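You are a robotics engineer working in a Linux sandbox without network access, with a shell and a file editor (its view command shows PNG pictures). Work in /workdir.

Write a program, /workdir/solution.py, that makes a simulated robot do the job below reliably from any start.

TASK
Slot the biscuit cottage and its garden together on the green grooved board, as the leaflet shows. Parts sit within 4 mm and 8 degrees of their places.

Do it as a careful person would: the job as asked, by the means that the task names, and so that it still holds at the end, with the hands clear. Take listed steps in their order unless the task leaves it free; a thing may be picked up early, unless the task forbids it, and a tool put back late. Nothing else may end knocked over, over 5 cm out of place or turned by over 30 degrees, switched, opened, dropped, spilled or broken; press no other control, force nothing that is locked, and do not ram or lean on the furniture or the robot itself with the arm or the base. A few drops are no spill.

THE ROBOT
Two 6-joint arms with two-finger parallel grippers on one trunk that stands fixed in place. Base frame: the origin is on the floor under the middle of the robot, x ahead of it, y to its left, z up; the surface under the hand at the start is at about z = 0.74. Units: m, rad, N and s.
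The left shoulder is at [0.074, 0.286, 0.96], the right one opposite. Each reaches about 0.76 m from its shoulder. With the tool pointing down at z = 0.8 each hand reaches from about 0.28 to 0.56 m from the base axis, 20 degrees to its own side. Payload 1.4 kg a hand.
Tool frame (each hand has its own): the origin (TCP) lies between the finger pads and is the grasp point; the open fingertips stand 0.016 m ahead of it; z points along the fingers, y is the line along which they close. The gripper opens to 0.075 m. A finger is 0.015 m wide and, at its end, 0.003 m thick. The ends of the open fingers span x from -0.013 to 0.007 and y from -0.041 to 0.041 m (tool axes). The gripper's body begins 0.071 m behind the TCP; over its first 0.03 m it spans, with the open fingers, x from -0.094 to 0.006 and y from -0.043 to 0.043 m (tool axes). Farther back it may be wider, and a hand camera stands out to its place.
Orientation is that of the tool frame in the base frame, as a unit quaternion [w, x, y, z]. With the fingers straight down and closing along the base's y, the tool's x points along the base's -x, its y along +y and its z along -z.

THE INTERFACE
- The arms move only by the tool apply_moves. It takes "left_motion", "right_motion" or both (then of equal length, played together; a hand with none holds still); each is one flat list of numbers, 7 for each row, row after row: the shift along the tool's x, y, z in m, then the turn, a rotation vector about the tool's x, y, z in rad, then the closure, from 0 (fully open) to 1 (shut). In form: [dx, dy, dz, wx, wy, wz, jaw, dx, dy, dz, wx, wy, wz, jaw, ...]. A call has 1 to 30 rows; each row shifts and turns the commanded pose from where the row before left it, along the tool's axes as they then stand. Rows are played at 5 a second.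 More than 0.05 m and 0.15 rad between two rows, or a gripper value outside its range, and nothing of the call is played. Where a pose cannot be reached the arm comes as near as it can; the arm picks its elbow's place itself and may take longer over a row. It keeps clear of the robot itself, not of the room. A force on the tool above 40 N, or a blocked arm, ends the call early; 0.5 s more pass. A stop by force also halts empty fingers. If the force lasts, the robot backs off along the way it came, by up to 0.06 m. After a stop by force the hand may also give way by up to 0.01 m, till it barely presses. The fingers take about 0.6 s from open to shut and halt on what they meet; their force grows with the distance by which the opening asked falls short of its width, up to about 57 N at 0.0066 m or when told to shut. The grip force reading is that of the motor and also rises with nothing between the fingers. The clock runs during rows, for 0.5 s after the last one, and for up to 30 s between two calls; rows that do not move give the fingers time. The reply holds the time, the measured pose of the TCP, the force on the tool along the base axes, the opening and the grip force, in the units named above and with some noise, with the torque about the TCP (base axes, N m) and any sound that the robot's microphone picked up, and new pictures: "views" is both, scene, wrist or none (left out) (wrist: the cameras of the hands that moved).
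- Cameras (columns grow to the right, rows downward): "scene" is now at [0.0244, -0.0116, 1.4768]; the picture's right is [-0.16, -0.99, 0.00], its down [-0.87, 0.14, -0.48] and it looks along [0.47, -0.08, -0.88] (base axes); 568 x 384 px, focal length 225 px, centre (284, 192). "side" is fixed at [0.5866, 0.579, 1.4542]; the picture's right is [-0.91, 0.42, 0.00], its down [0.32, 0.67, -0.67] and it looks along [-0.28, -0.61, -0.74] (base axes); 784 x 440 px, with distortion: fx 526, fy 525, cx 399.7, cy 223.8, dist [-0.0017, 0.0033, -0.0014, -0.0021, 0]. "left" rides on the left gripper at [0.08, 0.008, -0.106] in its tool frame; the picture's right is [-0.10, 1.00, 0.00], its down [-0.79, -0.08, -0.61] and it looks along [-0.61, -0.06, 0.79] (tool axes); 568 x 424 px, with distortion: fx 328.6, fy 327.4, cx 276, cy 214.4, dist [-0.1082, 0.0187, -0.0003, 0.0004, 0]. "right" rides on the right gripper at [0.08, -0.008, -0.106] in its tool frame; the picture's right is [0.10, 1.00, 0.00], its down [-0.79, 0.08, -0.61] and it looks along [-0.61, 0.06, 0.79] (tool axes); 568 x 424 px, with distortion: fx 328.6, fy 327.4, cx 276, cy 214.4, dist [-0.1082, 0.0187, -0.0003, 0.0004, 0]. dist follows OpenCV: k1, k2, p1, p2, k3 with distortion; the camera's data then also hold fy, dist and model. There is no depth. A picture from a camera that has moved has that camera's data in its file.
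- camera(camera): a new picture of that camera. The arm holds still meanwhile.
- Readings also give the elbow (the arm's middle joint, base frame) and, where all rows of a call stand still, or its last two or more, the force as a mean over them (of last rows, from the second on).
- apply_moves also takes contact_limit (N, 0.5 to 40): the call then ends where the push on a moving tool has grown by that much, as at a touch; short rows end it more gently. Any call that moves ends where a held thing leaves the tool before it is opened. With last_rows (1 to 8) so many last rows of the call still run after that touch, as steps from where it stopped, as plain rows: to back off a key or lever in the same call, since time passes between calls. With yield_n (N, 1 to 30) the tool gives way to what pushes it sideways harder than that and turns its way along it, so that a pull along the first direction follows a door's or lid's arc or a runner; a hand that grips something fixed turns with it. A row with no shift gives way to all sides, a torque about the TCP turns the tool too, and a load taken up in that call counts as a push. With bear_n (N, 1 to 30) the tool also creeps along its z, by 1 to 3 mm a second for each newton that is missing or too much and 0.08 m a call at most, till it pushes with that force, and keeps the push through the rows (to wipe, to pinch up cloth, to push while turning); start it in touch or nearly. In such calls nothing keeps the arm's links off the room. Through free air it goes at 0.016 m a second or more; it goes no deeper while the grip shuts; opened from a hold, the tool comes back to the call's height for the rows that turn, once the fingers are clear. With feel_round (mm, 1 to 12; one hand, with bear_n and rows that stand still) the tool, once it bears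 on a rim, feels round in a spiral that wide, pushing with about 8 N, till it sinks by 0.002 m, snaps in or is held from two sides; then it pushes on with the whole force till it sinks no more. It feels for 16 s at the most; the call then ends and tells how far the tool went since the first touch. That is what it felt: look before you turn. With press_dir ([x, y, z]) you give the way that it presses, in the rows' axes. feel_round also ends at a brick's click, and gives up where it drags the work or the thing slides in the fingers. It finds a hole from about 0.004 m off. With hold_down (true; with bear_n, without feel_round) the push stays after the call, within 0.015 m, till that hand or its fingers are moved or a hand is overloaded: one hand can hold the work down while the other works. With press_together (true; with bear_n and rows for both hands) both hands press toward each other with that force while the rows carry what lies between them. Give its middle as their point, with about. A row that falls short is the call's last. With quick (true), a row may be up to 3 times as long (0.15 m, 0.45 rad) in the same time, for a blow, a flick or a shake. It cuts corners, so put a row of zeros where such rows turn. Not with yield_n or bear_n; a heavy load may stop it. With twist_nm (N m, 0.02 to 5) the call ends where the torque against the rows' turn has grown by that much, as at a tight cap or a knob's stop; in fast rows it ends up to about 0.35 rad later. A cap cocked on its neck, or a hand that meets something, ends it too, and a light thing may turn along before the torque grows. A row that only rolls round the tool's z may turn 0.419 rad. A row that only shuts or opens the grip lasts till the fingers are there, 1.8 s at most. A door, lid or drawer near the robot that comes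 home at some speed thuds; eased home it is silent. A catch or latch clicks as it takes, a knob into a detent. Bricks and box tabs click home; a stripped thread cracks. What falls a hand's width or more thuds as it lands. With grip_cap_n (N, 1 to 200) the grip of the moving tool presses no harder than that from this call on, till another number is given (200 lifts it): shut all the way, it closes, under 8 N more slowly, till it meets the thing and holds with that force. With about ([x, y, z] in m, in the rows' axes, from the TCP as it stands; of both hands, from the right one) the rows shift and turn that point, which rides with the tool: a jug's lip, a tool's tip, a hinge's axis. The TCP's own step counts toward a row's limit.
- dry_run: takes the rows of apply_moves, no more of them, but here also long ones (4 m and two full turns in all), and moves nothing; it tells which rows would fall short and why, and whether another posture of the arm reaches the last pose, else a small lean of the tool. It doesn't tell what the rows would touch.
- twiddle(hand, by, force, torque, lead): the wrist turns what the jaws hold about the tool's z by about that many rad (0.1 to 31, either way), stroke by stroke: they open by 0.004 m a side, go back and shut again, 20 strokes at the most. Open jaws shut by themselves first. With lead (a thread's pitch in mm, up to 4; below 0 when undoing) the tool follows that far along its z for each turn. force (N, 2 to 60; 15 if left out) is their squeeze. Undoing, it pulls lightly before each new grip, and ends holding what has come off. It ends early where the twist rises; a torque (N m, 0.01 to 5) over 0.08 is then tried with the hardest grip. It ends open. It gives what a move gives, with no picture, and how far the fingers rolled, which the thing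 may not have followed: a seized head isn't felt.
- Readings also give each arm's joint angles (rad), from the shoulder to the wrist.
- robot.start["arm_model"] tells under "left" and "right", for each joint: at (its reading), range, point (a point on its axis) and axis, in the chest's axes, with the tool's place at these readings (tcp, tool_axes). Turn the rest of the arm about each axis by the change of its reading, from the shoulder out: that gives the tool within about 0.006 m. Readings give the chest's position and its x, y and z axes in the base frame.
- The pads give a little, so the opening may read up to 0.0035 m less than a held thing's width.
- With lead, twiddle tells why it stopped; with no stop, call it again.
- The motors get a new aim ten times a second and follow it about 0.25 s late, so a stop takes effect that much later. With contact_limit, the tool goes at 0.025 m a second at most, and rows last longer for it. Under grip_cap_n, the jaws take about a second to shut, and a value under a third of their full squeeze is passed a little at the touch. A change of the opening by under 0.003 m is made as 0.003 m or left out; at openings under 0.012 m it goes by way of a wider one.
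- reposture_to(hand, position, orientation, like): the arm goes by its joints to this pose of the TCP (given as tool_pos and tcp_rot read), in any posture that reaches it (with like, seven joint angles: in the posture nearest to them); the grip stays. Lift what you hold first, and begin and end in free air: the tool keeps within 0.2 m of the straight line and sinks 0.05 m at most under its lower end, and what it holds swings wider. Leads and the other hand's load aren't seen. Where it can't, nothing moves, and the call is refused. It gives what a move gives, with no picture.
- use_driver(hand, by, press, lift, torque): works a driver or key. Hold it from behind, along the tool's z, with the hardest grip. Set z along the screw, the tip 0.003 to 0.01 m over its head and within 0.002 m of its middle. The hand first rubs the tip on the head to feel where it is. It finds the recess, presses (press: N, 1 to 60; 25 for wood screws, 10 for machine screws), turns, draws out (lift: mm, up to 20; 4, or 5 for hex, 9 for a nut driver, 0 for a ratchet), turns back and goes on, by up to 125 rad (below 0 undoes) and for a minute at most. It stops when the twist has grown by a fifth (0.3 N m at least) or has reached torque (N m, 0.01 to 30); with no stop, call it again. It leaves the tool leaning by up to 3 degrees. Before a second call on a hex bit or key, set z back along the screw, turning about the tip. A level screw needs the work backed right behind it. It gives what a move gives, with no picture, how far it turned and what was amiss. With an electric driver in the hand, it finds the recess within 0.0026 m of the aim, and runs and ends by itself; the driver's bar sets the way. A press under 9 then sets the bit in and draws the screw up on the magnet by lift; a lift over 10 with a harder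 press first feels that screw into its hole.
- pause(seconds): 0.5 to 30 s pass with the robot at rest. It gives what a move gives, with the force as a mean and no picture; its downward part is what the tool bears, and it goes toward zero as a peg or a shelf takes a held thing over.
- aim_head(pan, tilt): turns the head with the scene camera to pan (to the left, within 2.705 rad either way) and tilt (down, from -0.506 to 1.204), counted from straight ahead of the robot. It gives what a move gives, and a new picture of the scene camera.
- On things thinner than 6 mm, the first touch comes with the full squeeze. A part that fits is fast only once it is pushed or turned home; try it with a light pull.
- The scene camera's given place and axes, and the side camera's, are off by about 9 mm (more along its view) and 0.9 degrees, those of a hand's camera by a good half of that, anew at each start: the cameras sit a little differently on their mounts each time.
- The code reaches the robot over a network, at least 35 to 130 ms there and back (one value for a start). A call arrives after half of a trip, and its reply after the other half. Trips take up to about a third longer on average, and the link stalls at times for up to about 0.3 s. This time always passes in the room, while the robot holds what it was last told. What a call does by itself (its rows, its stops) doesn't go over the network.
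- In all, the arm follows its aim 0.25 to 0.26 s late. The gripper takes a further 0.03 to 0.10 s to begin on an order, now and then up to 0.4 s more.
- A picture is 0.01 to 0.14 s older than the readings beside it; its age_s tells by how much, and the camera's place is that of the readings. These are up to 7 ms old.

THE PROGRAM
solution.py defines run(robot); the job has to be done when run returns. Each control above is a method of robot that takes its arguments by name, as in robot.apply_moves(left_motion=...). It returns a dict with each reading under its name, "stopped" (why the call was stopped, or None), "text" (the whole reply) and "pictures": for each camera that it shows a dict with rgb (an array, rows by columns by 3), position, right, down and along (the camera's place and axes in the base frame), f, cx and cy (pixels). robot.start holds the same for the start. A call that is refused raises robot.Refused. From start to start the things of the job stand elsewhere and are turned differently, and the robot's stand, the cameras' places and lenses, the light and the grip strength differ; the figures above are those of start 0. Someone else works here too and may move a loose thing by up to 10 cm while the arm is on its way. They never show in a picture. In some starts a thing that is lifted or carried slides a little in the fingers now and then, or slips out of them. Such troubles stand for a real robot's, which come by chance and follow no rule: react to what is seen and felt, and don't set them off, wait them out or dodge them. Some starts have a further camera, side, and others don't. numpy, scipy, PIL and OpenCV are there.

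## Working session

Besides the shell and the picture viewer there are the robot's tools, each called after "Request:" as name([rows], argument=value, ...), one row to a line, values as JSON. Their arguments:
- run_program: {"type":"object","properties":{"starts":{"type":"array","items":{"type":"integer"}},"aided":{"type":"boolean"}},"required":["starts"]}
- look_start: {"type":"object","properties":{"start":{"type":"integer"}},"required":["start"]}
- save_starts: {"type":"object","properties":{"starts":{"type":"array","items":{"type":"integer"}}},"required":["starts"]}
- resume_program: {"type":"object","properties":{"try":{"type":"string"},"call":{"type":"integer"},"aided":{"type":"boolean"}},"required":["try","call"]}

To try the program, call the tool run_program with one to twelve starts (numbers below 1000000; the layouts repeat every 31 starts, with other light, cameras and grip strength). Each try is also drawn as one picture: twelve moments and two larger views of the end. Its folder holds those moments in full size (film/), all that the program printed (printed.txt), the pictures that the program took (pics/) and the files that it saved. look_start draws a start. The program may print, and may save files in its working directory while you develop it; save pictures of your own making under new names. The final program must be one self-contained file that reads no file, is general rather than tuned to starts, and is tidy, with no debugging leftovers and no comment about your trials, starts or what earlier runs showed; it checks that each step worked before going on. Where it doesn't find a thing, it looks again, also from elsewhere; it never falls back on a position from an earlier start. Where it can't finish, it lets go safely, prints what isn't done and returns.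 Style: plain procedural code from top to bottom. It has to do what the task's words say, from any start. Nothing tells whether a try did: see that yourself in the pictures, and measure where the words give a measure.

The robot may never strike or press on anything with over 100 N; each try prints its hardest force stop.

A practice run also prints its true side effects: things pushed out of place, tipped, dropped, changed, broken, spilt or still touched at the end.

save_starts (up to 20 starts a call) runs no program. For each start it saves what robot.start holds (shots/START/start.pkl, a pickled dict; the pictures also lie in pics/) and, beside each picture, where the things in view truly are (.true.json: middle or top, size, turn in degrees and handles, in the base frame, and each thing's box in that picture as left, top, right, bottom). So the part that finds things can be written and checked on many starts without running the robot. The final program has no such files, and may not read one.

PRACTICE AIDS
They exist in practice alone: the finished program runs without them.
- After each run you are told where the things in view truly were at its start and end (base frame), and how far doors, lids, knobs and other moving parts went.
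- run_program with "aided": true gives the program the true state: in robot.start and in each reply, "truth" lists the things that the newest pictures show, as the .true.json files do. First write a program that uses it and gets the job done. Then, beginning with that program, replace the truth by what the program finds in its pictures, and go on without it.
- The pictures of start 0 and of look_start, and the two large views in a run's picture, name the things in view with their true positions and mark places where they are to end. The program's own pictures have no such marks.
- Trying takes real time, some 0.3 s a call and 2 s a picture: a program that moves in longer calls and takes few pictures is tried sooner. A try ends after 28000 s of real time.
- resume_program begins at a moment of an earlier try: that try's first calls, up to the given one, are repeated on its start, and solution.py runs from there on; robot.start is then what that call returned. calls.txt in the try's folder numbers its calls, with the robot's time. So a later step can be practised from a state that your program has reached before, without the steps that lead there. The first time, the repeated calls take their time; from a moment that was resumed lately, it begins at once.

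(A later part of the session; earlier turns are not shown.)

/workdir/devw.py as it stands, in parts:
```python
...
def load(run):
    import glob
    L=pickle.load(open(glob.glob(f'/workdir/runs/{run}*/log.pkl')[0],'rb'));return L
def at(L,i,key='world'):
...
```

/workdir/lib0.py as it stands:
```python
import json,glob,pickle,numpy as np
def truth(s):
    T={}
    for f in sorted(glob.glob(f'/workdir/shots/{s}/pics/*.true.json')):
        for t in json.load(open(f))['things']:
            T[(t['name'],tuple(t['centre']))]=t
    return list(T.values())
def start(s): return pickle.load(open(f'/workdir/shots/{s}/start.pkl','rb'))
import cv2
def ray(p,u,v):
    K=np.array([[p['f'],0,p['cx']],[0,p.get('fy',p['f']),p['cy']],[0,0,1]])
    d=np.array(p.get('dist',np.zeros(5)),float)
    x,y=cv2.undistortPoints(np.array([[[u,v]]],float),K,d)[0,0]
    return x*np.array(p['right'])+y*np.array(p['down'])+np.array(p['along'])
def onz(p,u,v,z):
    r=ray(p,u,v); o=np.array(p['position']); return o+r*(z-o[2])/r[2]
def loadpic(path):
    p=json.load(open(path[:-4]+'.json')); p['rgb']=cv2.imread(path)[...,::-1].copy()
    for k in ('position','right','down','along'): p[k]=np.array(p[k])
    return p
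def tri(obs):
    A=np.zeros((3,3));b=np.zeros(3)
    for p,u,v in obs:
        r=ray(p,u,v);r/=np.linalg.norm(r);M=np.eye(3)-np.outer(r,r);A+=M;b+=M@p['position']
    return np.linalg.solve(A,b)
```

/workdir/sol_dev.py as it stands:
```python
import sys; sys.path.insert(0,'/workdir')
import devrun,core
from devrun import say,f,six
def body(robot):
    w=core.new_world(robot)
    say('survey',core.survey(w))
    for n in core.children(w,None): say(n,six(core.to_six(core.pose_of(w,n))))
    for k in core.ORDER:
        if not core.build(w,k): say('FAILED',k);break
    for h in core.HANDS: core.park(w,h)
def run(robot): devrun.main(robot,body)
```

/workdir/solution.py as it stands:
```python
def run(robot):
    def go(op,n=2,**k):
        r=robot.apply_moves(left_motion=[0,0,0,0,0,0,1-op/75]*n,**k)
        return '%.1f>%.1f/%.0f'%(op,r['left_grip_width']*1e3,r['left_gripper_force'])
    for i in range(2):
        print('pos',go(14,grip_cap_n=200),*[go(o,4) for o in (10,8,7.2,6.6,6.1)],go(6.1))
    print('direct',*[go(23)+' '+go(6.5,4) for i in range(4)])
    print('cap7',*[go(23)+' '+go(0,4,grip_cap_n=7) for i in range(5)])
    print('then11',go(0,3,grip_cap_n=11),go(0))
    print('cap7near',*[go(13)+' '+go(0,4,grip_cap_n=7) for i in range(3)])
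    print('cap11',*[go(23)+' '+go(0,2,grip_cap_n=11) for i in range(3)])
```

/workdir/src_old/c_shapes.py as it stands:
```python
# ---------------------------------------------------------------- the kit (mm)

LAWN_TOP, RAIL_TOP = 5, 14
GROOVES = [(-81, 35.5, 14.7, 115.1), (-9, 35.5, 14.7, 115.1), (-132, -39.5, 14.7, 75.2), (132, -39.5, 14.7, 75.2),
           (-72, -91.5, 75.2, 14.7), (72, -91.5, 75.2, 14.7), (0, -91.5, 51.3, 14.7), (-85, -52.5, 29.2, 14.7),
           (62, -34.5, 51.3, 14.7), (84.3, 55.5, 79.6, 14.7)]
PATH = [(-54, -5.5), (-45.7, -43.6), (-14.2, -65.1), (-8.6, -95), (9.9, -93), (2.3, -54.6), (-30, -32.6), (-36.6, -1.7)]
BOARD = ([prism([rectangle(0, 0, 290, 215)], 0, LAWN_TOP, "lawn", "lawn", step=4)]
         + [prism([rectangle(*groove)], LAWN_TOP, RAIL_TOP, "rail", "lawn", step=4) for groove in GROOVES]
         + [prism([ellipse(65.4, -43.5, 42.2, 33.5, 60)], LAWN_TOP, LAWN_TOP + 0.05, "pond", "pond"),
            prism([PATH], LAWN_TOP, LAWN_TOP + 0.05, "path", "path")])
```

Request:
resume_program(try="017_start9", call=161)

```text
start 9: the program ran to its end; ended at 407 s after 46 calls; force stops 0; side effects: cot gable2 broken; cot gable2 is still touched; picture: runs/018_start9/film.png
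truly, at the start (base frame, m): grooved board middle [0.454, 0.017, 0.747], turned 7.0 degrees; wall biscuit middle [0.543, 0.256, 0.778], turned -100.0 degrees; wall biscuit middle [0.502, 0.264, 0.778], turned -100.0 degrees; gable biscuit middle [0.626, 0.241, 0.807], turned -100.0 degrees; gable biscuit middle [0.585, 0.248, 0.807], turned -100.0 degrees; cleft tree biscuit middle [0.57, -0.34, 0.784], turned -77.0 degrees; pointed tree biscuit middle [0.594, -0.24, 0.793], turned -77.0 degrees; frog biscuit middle [0.55, -0.25, 0.775], turned -77.0 degrees; toadstool biscuit middle [0.526, -0.349, 0.772], turned -77.0 degrees; fence biscuit middle [0.482, -0.359, 0.767], turned -77.0 degrees; fence biscuit middle [0.462, -0.269, 0.767], turned -77.0 degrees; fence biscuit middle [0.438, -0.369, 0.767], turned -77.0 degrees; fence biscuit middle [0.418, -0.279, 0.767], turned -77.0 degrees; gate biscuit middle [0.506, -0.26, 0.771], turned -77.0 degrees; roof biscuit middle [0.421, 0.218, 0.744], turned -95.0 degrees; roof biscuit middle [0.318, 0.258, 0.744], turned -77.0 degrees
truly, at the end (base frame, m): grooved board middle [0.454, 0.017, 0.747], turned 7.0 degrees; wall biscuit middle [0.44, 0.051, 0.775], turned -83.0 degrees; wall biscuit middle [0.369, 0.042, 0.775], turned -84.0 degrees; gable biscuit middle [0.626, 0.241, 0.807], turned -100.0 degrees; gable biscuit middle [0.585, 0.246, 0.807], turned -100.0 degrees; cleft tree biscuit middle [0.528, 0.082, 0.781], turned 7.0 degrees; pointed tree biscuit middle [0.529, 0.083, 0.79], turned -84.0 degrees; frog biscuit middle [0.549, -0.25, 0.775], turned -77.0 degrees; toadstool biscuit middle [0.525, -0.35, 0.772], turned -77.0 degrees; fence biscuit middle [0.481, -0.36, 0.767], turned -77.0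 degrees; fence biscuit middle [0.461, -0.27, 0.767], turned -77.0 degrees; fence biscuit middle [0.437, -0.369, 0.767], turned -77.0 degrees; fence biscuit middle [0.417, -0.28, 0.767], turned -77.0 degrees; gate biscuit middle [0.505, -0.26, 0.771], turned -77.0 degrees; roof biscuit middle [0.421, 0.218, 0.744], turned -95.0 degrees; roof biscuit middle [0.318, 0.258, 0.744], turned -77.0 degrees
pos 14.0>14.1/0 10.0>9.9/0 8.0>8.1/1 7.2>7.2/4 6.6>7.2/4 6.1>7.2/4 6.1>7.2/4
pos 14.0>14.1/0 10.0>10.2/0 8.0>8.4/0 7.2>8.4/0 6.6>8.4/0 6.1>7.2/5 6.1>7.2/4
direct 23.0>23.1/0 6.5>6.9/5 23.0>23.1/0 6.5>6.9/5 23.0>23.1/0 6.5>6.9/5 23.0>23.1/0 6.5>6.9/5
cap7 23.0>23.1/0 0.0>5.7/9 23.0>22.8/0 0.0>6.0/6 23.0>22.8/0 0.0>5.7/8 23.0>22.5/0 0.0>5.7/6 23.0>22.5/0 0.0>5.7/7
then11 0.0>5.7/7 0.0>5.7/7
cap7near 13.0>12.6/0 0.0>5.7/7 13.0>12.6/0 0.0>5.7/7 13.0>12.6/0 0.0>5.7/7
cap11 23.0>22.8/0 0.0>5.1/13 23.0>23.1/0 0.0>4.8/13 23.0>22.8/0 0.0>4.5/14
```

```bash
cd /workdir && cp sol_dev.py solution.py
cat > t2.py <<'E'
from devw import *
import glob
best=[]
L=load('011_start7')
w,v=at(L,20);im=v['rgb'].clip(0,255).astype('u1')[::-1,::-1,::-1]
a=cv2.resize(im[90:260,200:400],None,fx=5,fy=5,interpolation=cv2.INTER_CUBIC)
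cv2.imwrite('v/a.png',a)
print(glob.glob('runs/00[2-6]*/pics/*')[:60])
E
OMP_NUM_THREADS=1 python t2.py | cut -c1-1500
```

```text
['runs/004_start3/pics/001_right.png', 'runs/004_start3/pics/004_right.png', 'runs/004_start3/pics/012_right.png', 'runs/004_start3/pics/011_right.json', 'runs/004_start3/pics/004_right.json', 'runs/004_start3/pics/000_scene.png', 'runs/004_start3/pics/007_right.json', 'runs/004_start3/pics/000_left.json', 'runs/004_start3/pics/003_right.png', 'runs/004_start3/pics/001_right.json', 'runs/004_start3/pics/000_left.png', 'runs/004_start3/pics/000_scene.json', 'runs/004_start3/pics/011_right.png', 'runs/004_start3/pics/009_right.json', 'runs/004_start3/pics/000_right.png', 'runs/004_start3/pics/002_right.png', 'runs/004_start3/pics/009_right.png', 'runs/004_start3/pics/002_right.json', 'runs/004_start3/pics/006_right.json', 'runs/004_start3/pics/007_right.png', 'runs/004_start3/pics/000_side.json', 'runs/004_start3/pics/006_right.png', 'runs/004_start3/pics/003_right.json', 'runs/004_start3/pics/008_right.json', 'runs/004_start3/pics/012_right.json', 'runs/004_start3/pics/000_right.json', 'runs/004_start3/pics/000_side.png', 'runs/004_start3/pics/008_right.png', 'runs/006_start5/pics/021_right.json', 'runs/006_start5/pics/015_right.json', 'runs/006_start5/pics/044_left.png', 'runs/006_start5/pics/005_right.png', 'runs/006_start5/pics/012_right.png', 'runs/006_start5/pics/011_right.json', 'runs/006_start5/pics/034_right.png', 'runs/006_start5/pics/000_scene.png', 'runs/006_start5/pics/030_right.json', 'runs/006_start5/pics/007_right.json', 'runs/006_start5/pics/000_left.json', 'ru
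```

```bash
cd /workdir && cat > t2.py <<'E'
import cv2,glob,numpy as np
F=sorted(glob.glob('runs/002_start1/pics/*t.png')+glob.glob('runs/004_start3/pics/*t.png')+glob.glob('runs/005_start3/pics/*t.png'))
ims=[]
for f in F:
    im=cv2.resize(cv2.imread(f)[::-1,::-1],(142,106));cv2.putText(im,f[5:8]+f[-13:-4].replace('/',''),(1,10),0,.35,(0,0,255));ims.append(im)
while len(ims)%9: ims.append(0*ims[0])
cv2.imwrite('v/a.png',np.vstack([np.hstack(ims[i:i+9]) for i in range(0,len(ims),9)]))
E
python t2.py
```

```text
(no output)
```

View /workdir/v/a.png

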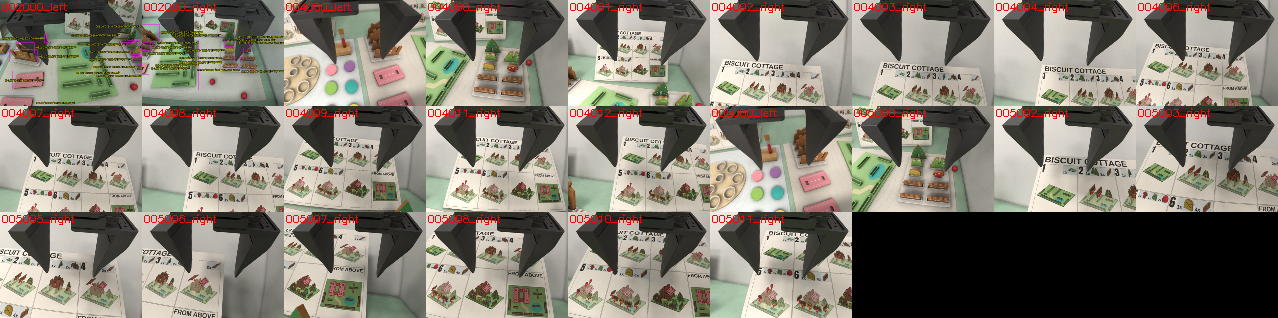

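```bash
cd /workdir && cat > t2.py <<'E'
import cv2,glob,numpy as np
a=cv2.imread('runs/005_start3/pics/011_right.png')[::-1,::-1];b=cv2.imread('runs/005_start3/pics/010_right.png')[::-1,::-1]
z=lambda im:cv2.resize(im,None,fx=3.6,fy=3.6,interpolation=cv2.INTER_CUBIC)
cv2.imwrite('v/a.png',np.vstack([z(a[250:400,140:500]),z(b[240:380,120:480])]))
E
python t2.py
```

```text
(no output)
```

View /workdir/v/a.png

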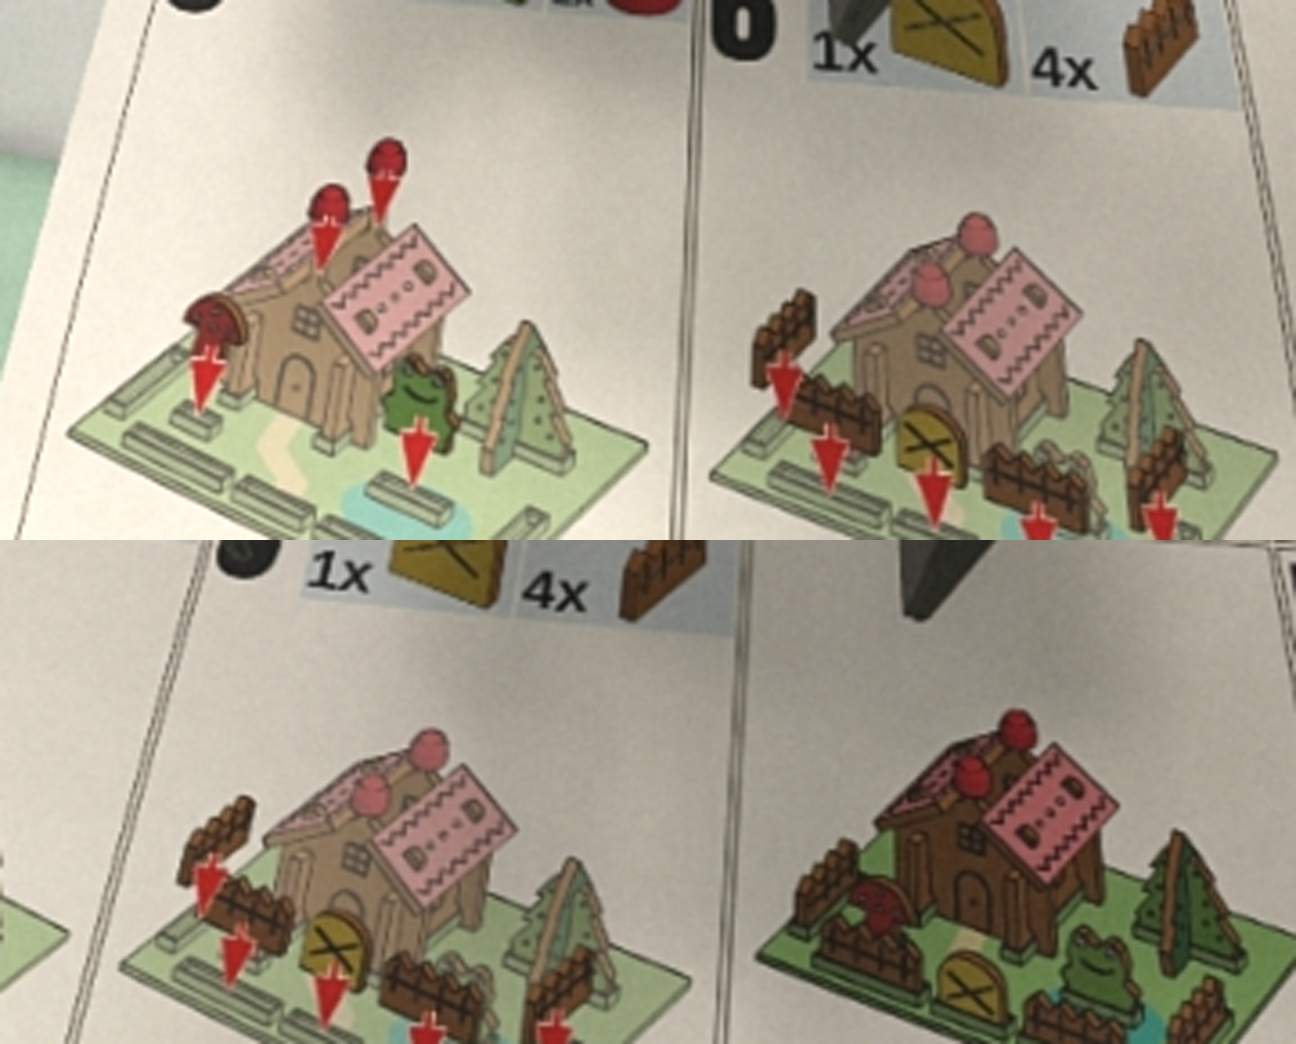

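```bash
cd /workdir && ls && wc -l src/*.py
```

```text
__pycache__
armcal.pkl
armcal.py
armcal2.py
boardba.py
boardfit.py
brief.py
core.py
core_old.py
dev2.py
dev3.py
devlib.py
devrun.py
devw.py
ed.py
fake.py
fing0.py
kin.py
kinfit.py
lib0.py
pics
plantest.py
rackba.py
reach0.py
rect0.py
rect1.py
runs
shots
sol_dev.py
solution.py
src
src_old
start0
t.py
t2.py
v
   56 src/a_head.py
  153 src/b_solids.py
   70 src/c_shapes.py
   83 src/d_arm.py
  169 src/e_vision.py
  187 src/f_world.py
  223 src/g_plan.py
  166 src/h_move.py
  180 src/i_look.py
  184 src/j_job.py
 1471 total
```

```bash
cd /workdir && cat src/a_head.py src/b_solids.py src/c_shapes.py
```

```text
"""Slots the biscuit cottage and its garden together on the grooved board."""
import cv2
import numpy as np
from scipy.spatial import ConvexHull, cKDTree
from scipy.spatial.transform import Rotation

MM = 0.001
DEG = np.pi / 180
TABLE_Z = 0.74
HANDS = ("left", "right")


# ---------------------------------------------------------------- poses (4 x 4)

def shift(x=0.0, y=0.0, z=0.0):
    pose = np.eye(4)
    pose[:3, 3] = x, y, z
    return pose


def turn(x=0.0, y=0.0, z=0.0):
    pose = np.eye(4)
    pose[:3, :3] = cv2.Rodrigues(np.array([x, y, z], float))[0]
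    return pose


def from_six(six):
    return shift(*six[:3]) @ turn(*six[3:])


def to_six(pose):
    return np.r_[pose[:3, 3], Rotation.from_matrix(pose[:3, :3]).as_rotvec()]


def inv(pose):
    back = np.eye(4)
    back[:3, :3] = pose[:3, :3].T
    back[:3, 3] = -pose[:3, :3].T @ pose[:3, 3]
    return back


def carry(pose, points):
    return points @ pose[:3, :3].T + pose[:3, 3]


def adjoint(pose):
    """Takes a small motion (shift, turn) from the pose's own axes to the outer ones."""
    matrix = np.kron(np.eye(2), pose[:3, :3])
    matrix[:3, 3:] = np.cross(pose[:3, 3], pose[:3, :3].T).T
    return matrix


def unit(vectors):
    return vectors / np.maximum(np.linalg.norm(vectors, axis=-1, keepdims=True), 1e-12)


# ---------------------------------------------------------------- solids

PAINTS = {
    "mat": (215, 210, 200), "rack": (205, 204, 200), "lawn": (140, 185, 115),
    "rail": (165, 215, 135), "pond": (65, 175, 170), "path": (230, 212, 175),
    "biscuit": (170, 105, 55), "leaf": (115, 160, 60), "fir": (45, 105, 60),
    "red": (190, 45, 45), "yellow": (205, 175, 55), "pink": (228, 140, 155),
    "finger": (55, 55, 55),
}
PAINT = {name: i for i, name in enumerate(PAINTS)}
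RGB = np.array(list(PAINTS.values()), float)
UPRIGHT = turn(x=90 * DEG)


def rectangle(x, y, length, width):
    return np.array([(-1, -1), (1, -1), (1, 1), (-1, 1)]) * (length / 2, width / 2) + (x, y)


def ellipse(x, y, a, b, count=36):
    angle = np.arange(count) * 2 * np.pi / count
    return np.c_[x + a * np.cos(angle), y + b * np.sin(angle)]


def mirrored(half):
    """The whole outline from its right half, listed from the foot to the top."""
    half = np.array(half, float)
    return np.r_[half, half[half[:, 0] > 0][::-1] * (-1, 1)]


def spaced(a, b, step):
    count = max(1, round(np.linalg.norm(b - a) / step))
    return a + (b - a) * ((np.arange(count)[:, None] + 0.5) / count)


def within_outline(a, b, uv):
    u, v = uv[:, :1], uv[:, 1:2]
    slope = (b[:, 0] - a[:, 0]) / (b[:, 1] - a[:, 1] + 1e-15)
    crossed = ((a[:, 1] > v) != (b[:, 1] > v)) & (u < a[:, 0] + (v - a[:, 1]) * slope)
    return crossed.sum(1) % 2 == 1


def prism(loops, low, high, face, side, frame=np.eye(4), step=3.0):
    """An outline (anticlockwise, then holes clockwise; mm) drawn out from low to high.

    Its edge points are what pictures are matched with; its skin is what the hands keep clear of."""
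    loops = [np.array(loop, float) * MM for loop in loops]
    low, high, step = low * MM, high * MM, step * MM
    a = np.concatenate(loops)
    b = np.concatenate([np.roll(loop, -1, 0) for loop in loops])
    way = unit(b - a)
    before = unit(a - np.concatenate([np.roll(loop, 1, 0) for loop in loops]))
    levels = (low, high) if high - low > MM else (high,)
    lines = [(np.r_[p, z], np.r_[q, z]) for p, q in zip(a, b) for z in levels]
    lines += [(np.r_[p, low], np.r_[p, high]) for p in a[(way * before).sum(1) < 0.85] if len(levels) == 2]
    runs = [spaced(p, q, step) for p, q in lines]
    tangents = np.concatenate([np.tile(unit(q - p), (len(run), 1)) for run, (p, q) in zip(runs, lines)])
    points = np.concatenate(runs)
    grid = np.mgrid[a[:, 0].min():a[:, 0].max():0.004, a[:, 1].min():a[:, 1].max():0.004].reshape(2, -1).T
    grid = grid[within_outline(a, b, grid)]
    skin = np.concatenate([points] + [np.c_[grid, np.full(len(grid), z)] for z in levels])
    return {"frame": frame, "a": a, "b": b, "out": np.c_[way[:, 1], -way[:, 0]],
            "box": np.array([np.r_[a.min(0), low], np.r_[a.max(0), high]]),
            "face": PAINT[face], "side": PAINT[side], "skin": carry(frame, skin),
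            "points": carry(frame, points), "tangents": tangents @ frame[:3, :3].T, "normals": 0 * points}


def lump(corners, paint, step):
    """The convex body round these corners (mm), with a skin of points this far apart."""
    corners = np.array(corners, float) * MM
    hull = ConvexHull(corners)
    skin = np.concatenate([spaced(p, c, step * MM / 2) for a, b, c in corners[hull.simplices]
                           for p in spaced(a, b, step * MM / 2)])
    skin = np.r_[corners, skin]
    skin = skin[np.unique(np.round(skin / (step * MM)), axis=0, return_index=True)[1]]
    none = np.zeros((0, 3))
    return {"frame": np.eye(4), "planes": np.unique(hull.equations.round(7), axis=0), "face": PAINT[paint],
            "box": np.array([corners.min(0), corners.max(0)]), "skin": skin, "pad": (0.6 * step - 1.8) * MM,
            "points": none, "tangents": none, "normals": none}


def dome(profile, paint):
    """A round body from its (radius, height) profile; its outline in a picture depends on the view."""
    profile = np.array(profile, float)
    solid = lump([(x, y, z) for radius, z in profile for x, y in ellipse(0, 0, radius, radius, 20)], paint, 4)
    ring = ellipse(0, 0, 1, 1, 30)
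    points = [np.c_[ring * profile[0, 0], np.zeros(len(ring))]]
    tangents, normals = [np.c_[ring[:, ::-1] * (-1, 1), np.zeros(len(ring))]], [0 * points[0]]
    for a, b in zip(profile, profile[1:]):
        up, out = unit(b - a) * (-1, 1)
        for radius, z in spaced(a, b, 2.5):
            points.append(np.c_[ring * radius, np.full(len(ring), z)])
            normals.append(np.c_[ring * out, np.full(len(ring), up)])
            tangents.append(0 * points[0])
    return dict(solid, points=np.concatenate(points) * MM, tangents=np.concatenate(tangents),
                normals=np.concatenate(normals))


def hit_prism(solid, eye, rays):
    a, b, out = solid["a"], solid["b"], solid["out"]
    low, high = solid["box"][:, 2]
    front = ((eye[:2] - a) * out).sum(1)
    rate = rays[:, :2] @ out.T
    far = -front / np.minimum(rate, -1e-12)
    along = ((eye[:2] - a) * (b - a)).sum(1) + far * (rays[:, :2] @ (b - a).T)
    level = eye[2] + far * rays[:, 2:]
    met = (front > 0) & (along >= 0) & (along <= ((b - a) ** 2).sum(1)) & (level >= low) & (level <= high)
    far = np.where(met & (rate < 0), far, np.inf)
    normal = np.c_[out[far.argmin(1)], np.zeros(len(rays))]
    far = far.min(1)
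    paint = np.full(len(rays), solid["side"])
    if not low <= eye[2] <= high:
        cap = (np.clip(eye[2], low, high) - eye[2]) / rays[:, 2]
        met = (cap > 0) & within_outline(a, b, eye[:2] + cap[:, None] * rays[:, :2])
        far[met], paint[met], normal[met] = cap[met], solid["face"], (0, 0, np.sign(eye[2] - high))
    return far, paint, normal


def hit_lump(solid, eye, rays):
    planes = solid["planes"]
    rate = rays @ planes[:, :3].T + 1e-15
    far = -(planes[:, :3] @ eye + planes[:, 3]) / rate
    enter = np.where(rate < 0, far, -np.inf)
    leave = np.where(rate > 0, far, np.inf).min(1)
    far = np.where((enter.max(1) < leave) & (leave > 0), enter.max(1), np.inf)
    return far, np.full(len(rays), solid["face"]), planes[enter.argmax(1), :3]


def cast(bodies, eye, rays):
    """Distance, paint, surface normal and body number of what each ray meets first."""
    far = np.where(rays[:, 2] < 0, (TABLE_Z - 0.01 - eye[2]) / np.minimum(rays[:, 2], -1e-9), 9.0)
    paint = np.full(len(rays), PAINT["mat"])
    normal = np.tile((0.0, 0.0, 1.0), (len(rays), 1))
    owner = np.full(len(rays), -1)
    for number, body in enumerate(bodies):
        for solid in body["solids"]:
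            frame = body["pose"] @ solid["frame"]
            start = carry(inv(frame), eye)
            to_middle = frame[:3, :3] @ (solid["box"].mean(0) - start)
            radius = np.linalg.norm(solid["box"][1] - solid["box"][0]) / 2
            near = np.flatnonzero(to_middle @ to_middle - (rays @ to_middle) ** 2 < radius ** 2)
            local = rays[near] @ frame[:3, :3] + 1e-15
            slabs = (solid["box"][:, None] + [[[-1e-6]], [[1e-6]]] - start) / local
            inside = slabs.min(0).max(1) < slabs.max(0).min(1)
            if inside.any():
                near = near[inside]
                t, p, n = (hit_lump if "planes" in solid else hit_prism)(solid, start, local[inside])
                first = t < far[near]
                near = near[first]
                far[near], paint[near], owner[near] = t[first], p[first], number
                normal[near] = n[first] @ frame[:3, :3].T
    return far, paint, normal, owner


# ---------------------------------------------------------------- the kit (mm)
# A standing biscuit has x along it, y through it and z up from the middle of its foot.

LAWN_TOP, RACK_TOP, RAIL = 5, 8, 9
SLOPE = np.arctan2(38, 56)
SLOPE_FRAME = shift(z=100 * MM) @ turn(y=SLOPE) @ shift(x=42.5 * MM)
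TAB = carry(SLOPE_FRAME, np.array([(7, 0, 0), (7, 0, 9), (4, 0, 13), (-4, 0, 13), (-7, 0, 9), (-7, 0, 0)]) * MM)
TIERS = [(34, 0), (34, 10), (36, 18), (23, 36), (29, 36), (17, 58), (21.5, 58)]
HALF_OUTLINES = {
    "wall": [(54, 0), (54, 60), (41.6, 60), (39.6, 57), (39.6, 30.5), (30.4, 30.5), (30.4, 57), (28.4, 60)],
    "gable": [(27, 0), (27, 11), (31.4, 17), (31.4, 31), (40.6, 31), (40.6, 17), (45, 11), (45, 0), (56, 0), (56, 62),
              *(TAB[:, ::2] / MM), (3.8, 97.4), (3.8, 115.5), (2.3, 118)],
    "cleft tree": TIERS + [(13, 72), (6.6, 72), (4.6, 69), (4.6, 38)],
    "pointed tree": [(4.6, 39), (4.6, 17), (9, 11), (9, 0)] + TIERS + [(0, 90)],
    "toadstool": [(11, 0), (11, 10), (9, 24), (22, 24), (20.3, 33.2), (15.6, 41), (8.4, 46.2), (0, 48)],
    "frog": [(22, 0), (22, 11), (27, 19.5), (19, 26.5), (21, 38.5), (18.5, 50), (14, 54), (8.5, 53.5), (4, 48.5),
             (0, 47.5)],
    "gate": [(22, 0), (22, 30), (20.3, 36.1), (15.6, 41.3), (8.4, 44.8), (0, 46)],
    "fence": [(34, 0), (34, 30), (25.5, 38), (17, 30), (8.5, 38), (0, 30)],
}
ICING = {"cleft tree": "leaf", "pointed tree": "fir", "toadstool": "red", "frog": "leaf", "gate": "yellow"}
GROOVE_LENGTH = {"wall": 115.1, "gable": 119.2, "cleft tree": 75.2, "pointed tree": 75.2, "toadstool": 29.2,
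                 "frog": 51.3, "gate": 51.3, "fence": 75.2}

# Kind, x, y and heading in degrees of each groove.
BOARD_GROOVES = [("cleft tree", 82, 55.5, 0), ("wall", -81, 35.5, 90), ("wall", -9, 35.5, 90),
                 ("toadstool", -85, -52.5, 0), ("frog", 62, -34.5, 0), ("gate", 0, -91.5, 0),
                 ("fence", -132, -39.5, 90), ("fence", 132, -39.5, 90), ("fence", -72, -91.5, 0), ("fence", 72, -91.5, 0)]
RACK_GROOVES = {
    "house rack": [("wall", 0, -63, 0), ("wall", 0, -21, 0), ("gable", 0, 21, 0), ("gable", 0, 63, 0)],
    "garden rack": [("fence", -46, -90, 0), ("fence", 46, -90, 0), ("fence", -46, -45, 0), ("fence", 46, -45, 0),
                    ("gate", -46, 0, 0), ("toadstool", 46, 0, 0), ("frog", -46, 45, 0), ("cleft tree", 46, 45, 0),
                    ("pointed tree", -46, 90, 0)],
}
PATH = [(-54, -5.5), (-45.7, -43.6), (-14.2, -65.1), (-8.6, -95), (9.9, -93), (2.3, -54.6), (-30, -32.6), (-36.6, -1.7)]


def spot(x, y, z, heading):
    return shift(x * MM, y * MM, z * MM) @ turn(z=heading * DEG)


def grooved_plate(length, width, top, grooves, paint, rail_paint):
    return [prism([rectangle(0, 0, length, width)], 0, top, paint, paint, step=4)] + [
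        prism([rectangle(0, 0, GROOVE_LENGTH[kind], 14.7)], 0, RAIL, rail_paint, paint, spot(x, y, top, heading), 4)
        for kind, x, y, heading in grooves]


SHAPES = {kind: [prism([mirrored(half)], -4, 4, ICING.get(kind, "biscuit"), "biscuit", UPRIGHT, 2.5)]
          for kind, half in HALF_OUTLINES.items()}
SHAPES["roof"] = [prism([rectangle(0, 0, 112, 58), rectangle(-35, 0, 10, 15.6)[::-1], rectangle(35, 0, 10, 15.6)[::-1]],
                        0, 8, "pink", "biscuit")]
SHAPES["gumdrop"] = [dome([(12.2, 0), (12.1, 5), (11.7, 10), (10.5, 14.5), (8.7, 18.5), (5, 21.2), (1, 22)], "red")]
SHAPES["house rack"] = grooved_plate(132, 160, RACK_TOP, RACK_GROOVES["house rack"], "rack", "rack")
SHAPES["garden rack"] = grooved_plate(182, 216, RACK_TOP, RACK_GROOVES["garden rack"], "rack", "rack")
SHAPES["board"] = grooved_plate(290, 215, LAWN_TOP, BOARD_GROOVES, "lawn", "rail") + [
    prism([ellipse(65.4, -43.5, 42.2, 33.5, 60)], LAWN_TOP, LAWN_TOP + 0.05, "pond", "pond"),
    prism([PATH], LAWN_TOP, LAWN_TOP + 0.05, "path", "path")]
SKINS = {kind: np.concatenate([solid["skin"] for solid in solids]) for kind, solids in SHAPES.items()}

# Where the parts belong in the board's frame, and the order of the leaflet's steps.
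HOUSE = spot(-45, 35.5, LAWN_TOP, 0)
PLACES = {kind: [spot(x, y, LAWN_TOP, heading) for k, x, y, heading in BOARD_GROOVES if k == kind]
          for kind, *_ in BOARD_GROOVES}
PLACES["pointed tree"] = [PLACES["cleft tree"][0] @ turn(z=90 * DEG)]
PLACES["gable"] = [HOUSE @ shift(y=y * MM) for y in (-35, 35)]
PLACES["roof"] = [HOUSE @ turn(z=side) @ SLOPE_FRAME @ turn(z=90 * DEG) for side in (0, np.pi)]
PLACES["gumdrop"] = [gable @ shift(z=101 * MM) for gable in PLACES["gable"]]
ORDER = ["cleft tree", "wall", "pointed tree", "gable", "roof", "toadstool", "frog", "gumdrop", "gate", "fence"]
```

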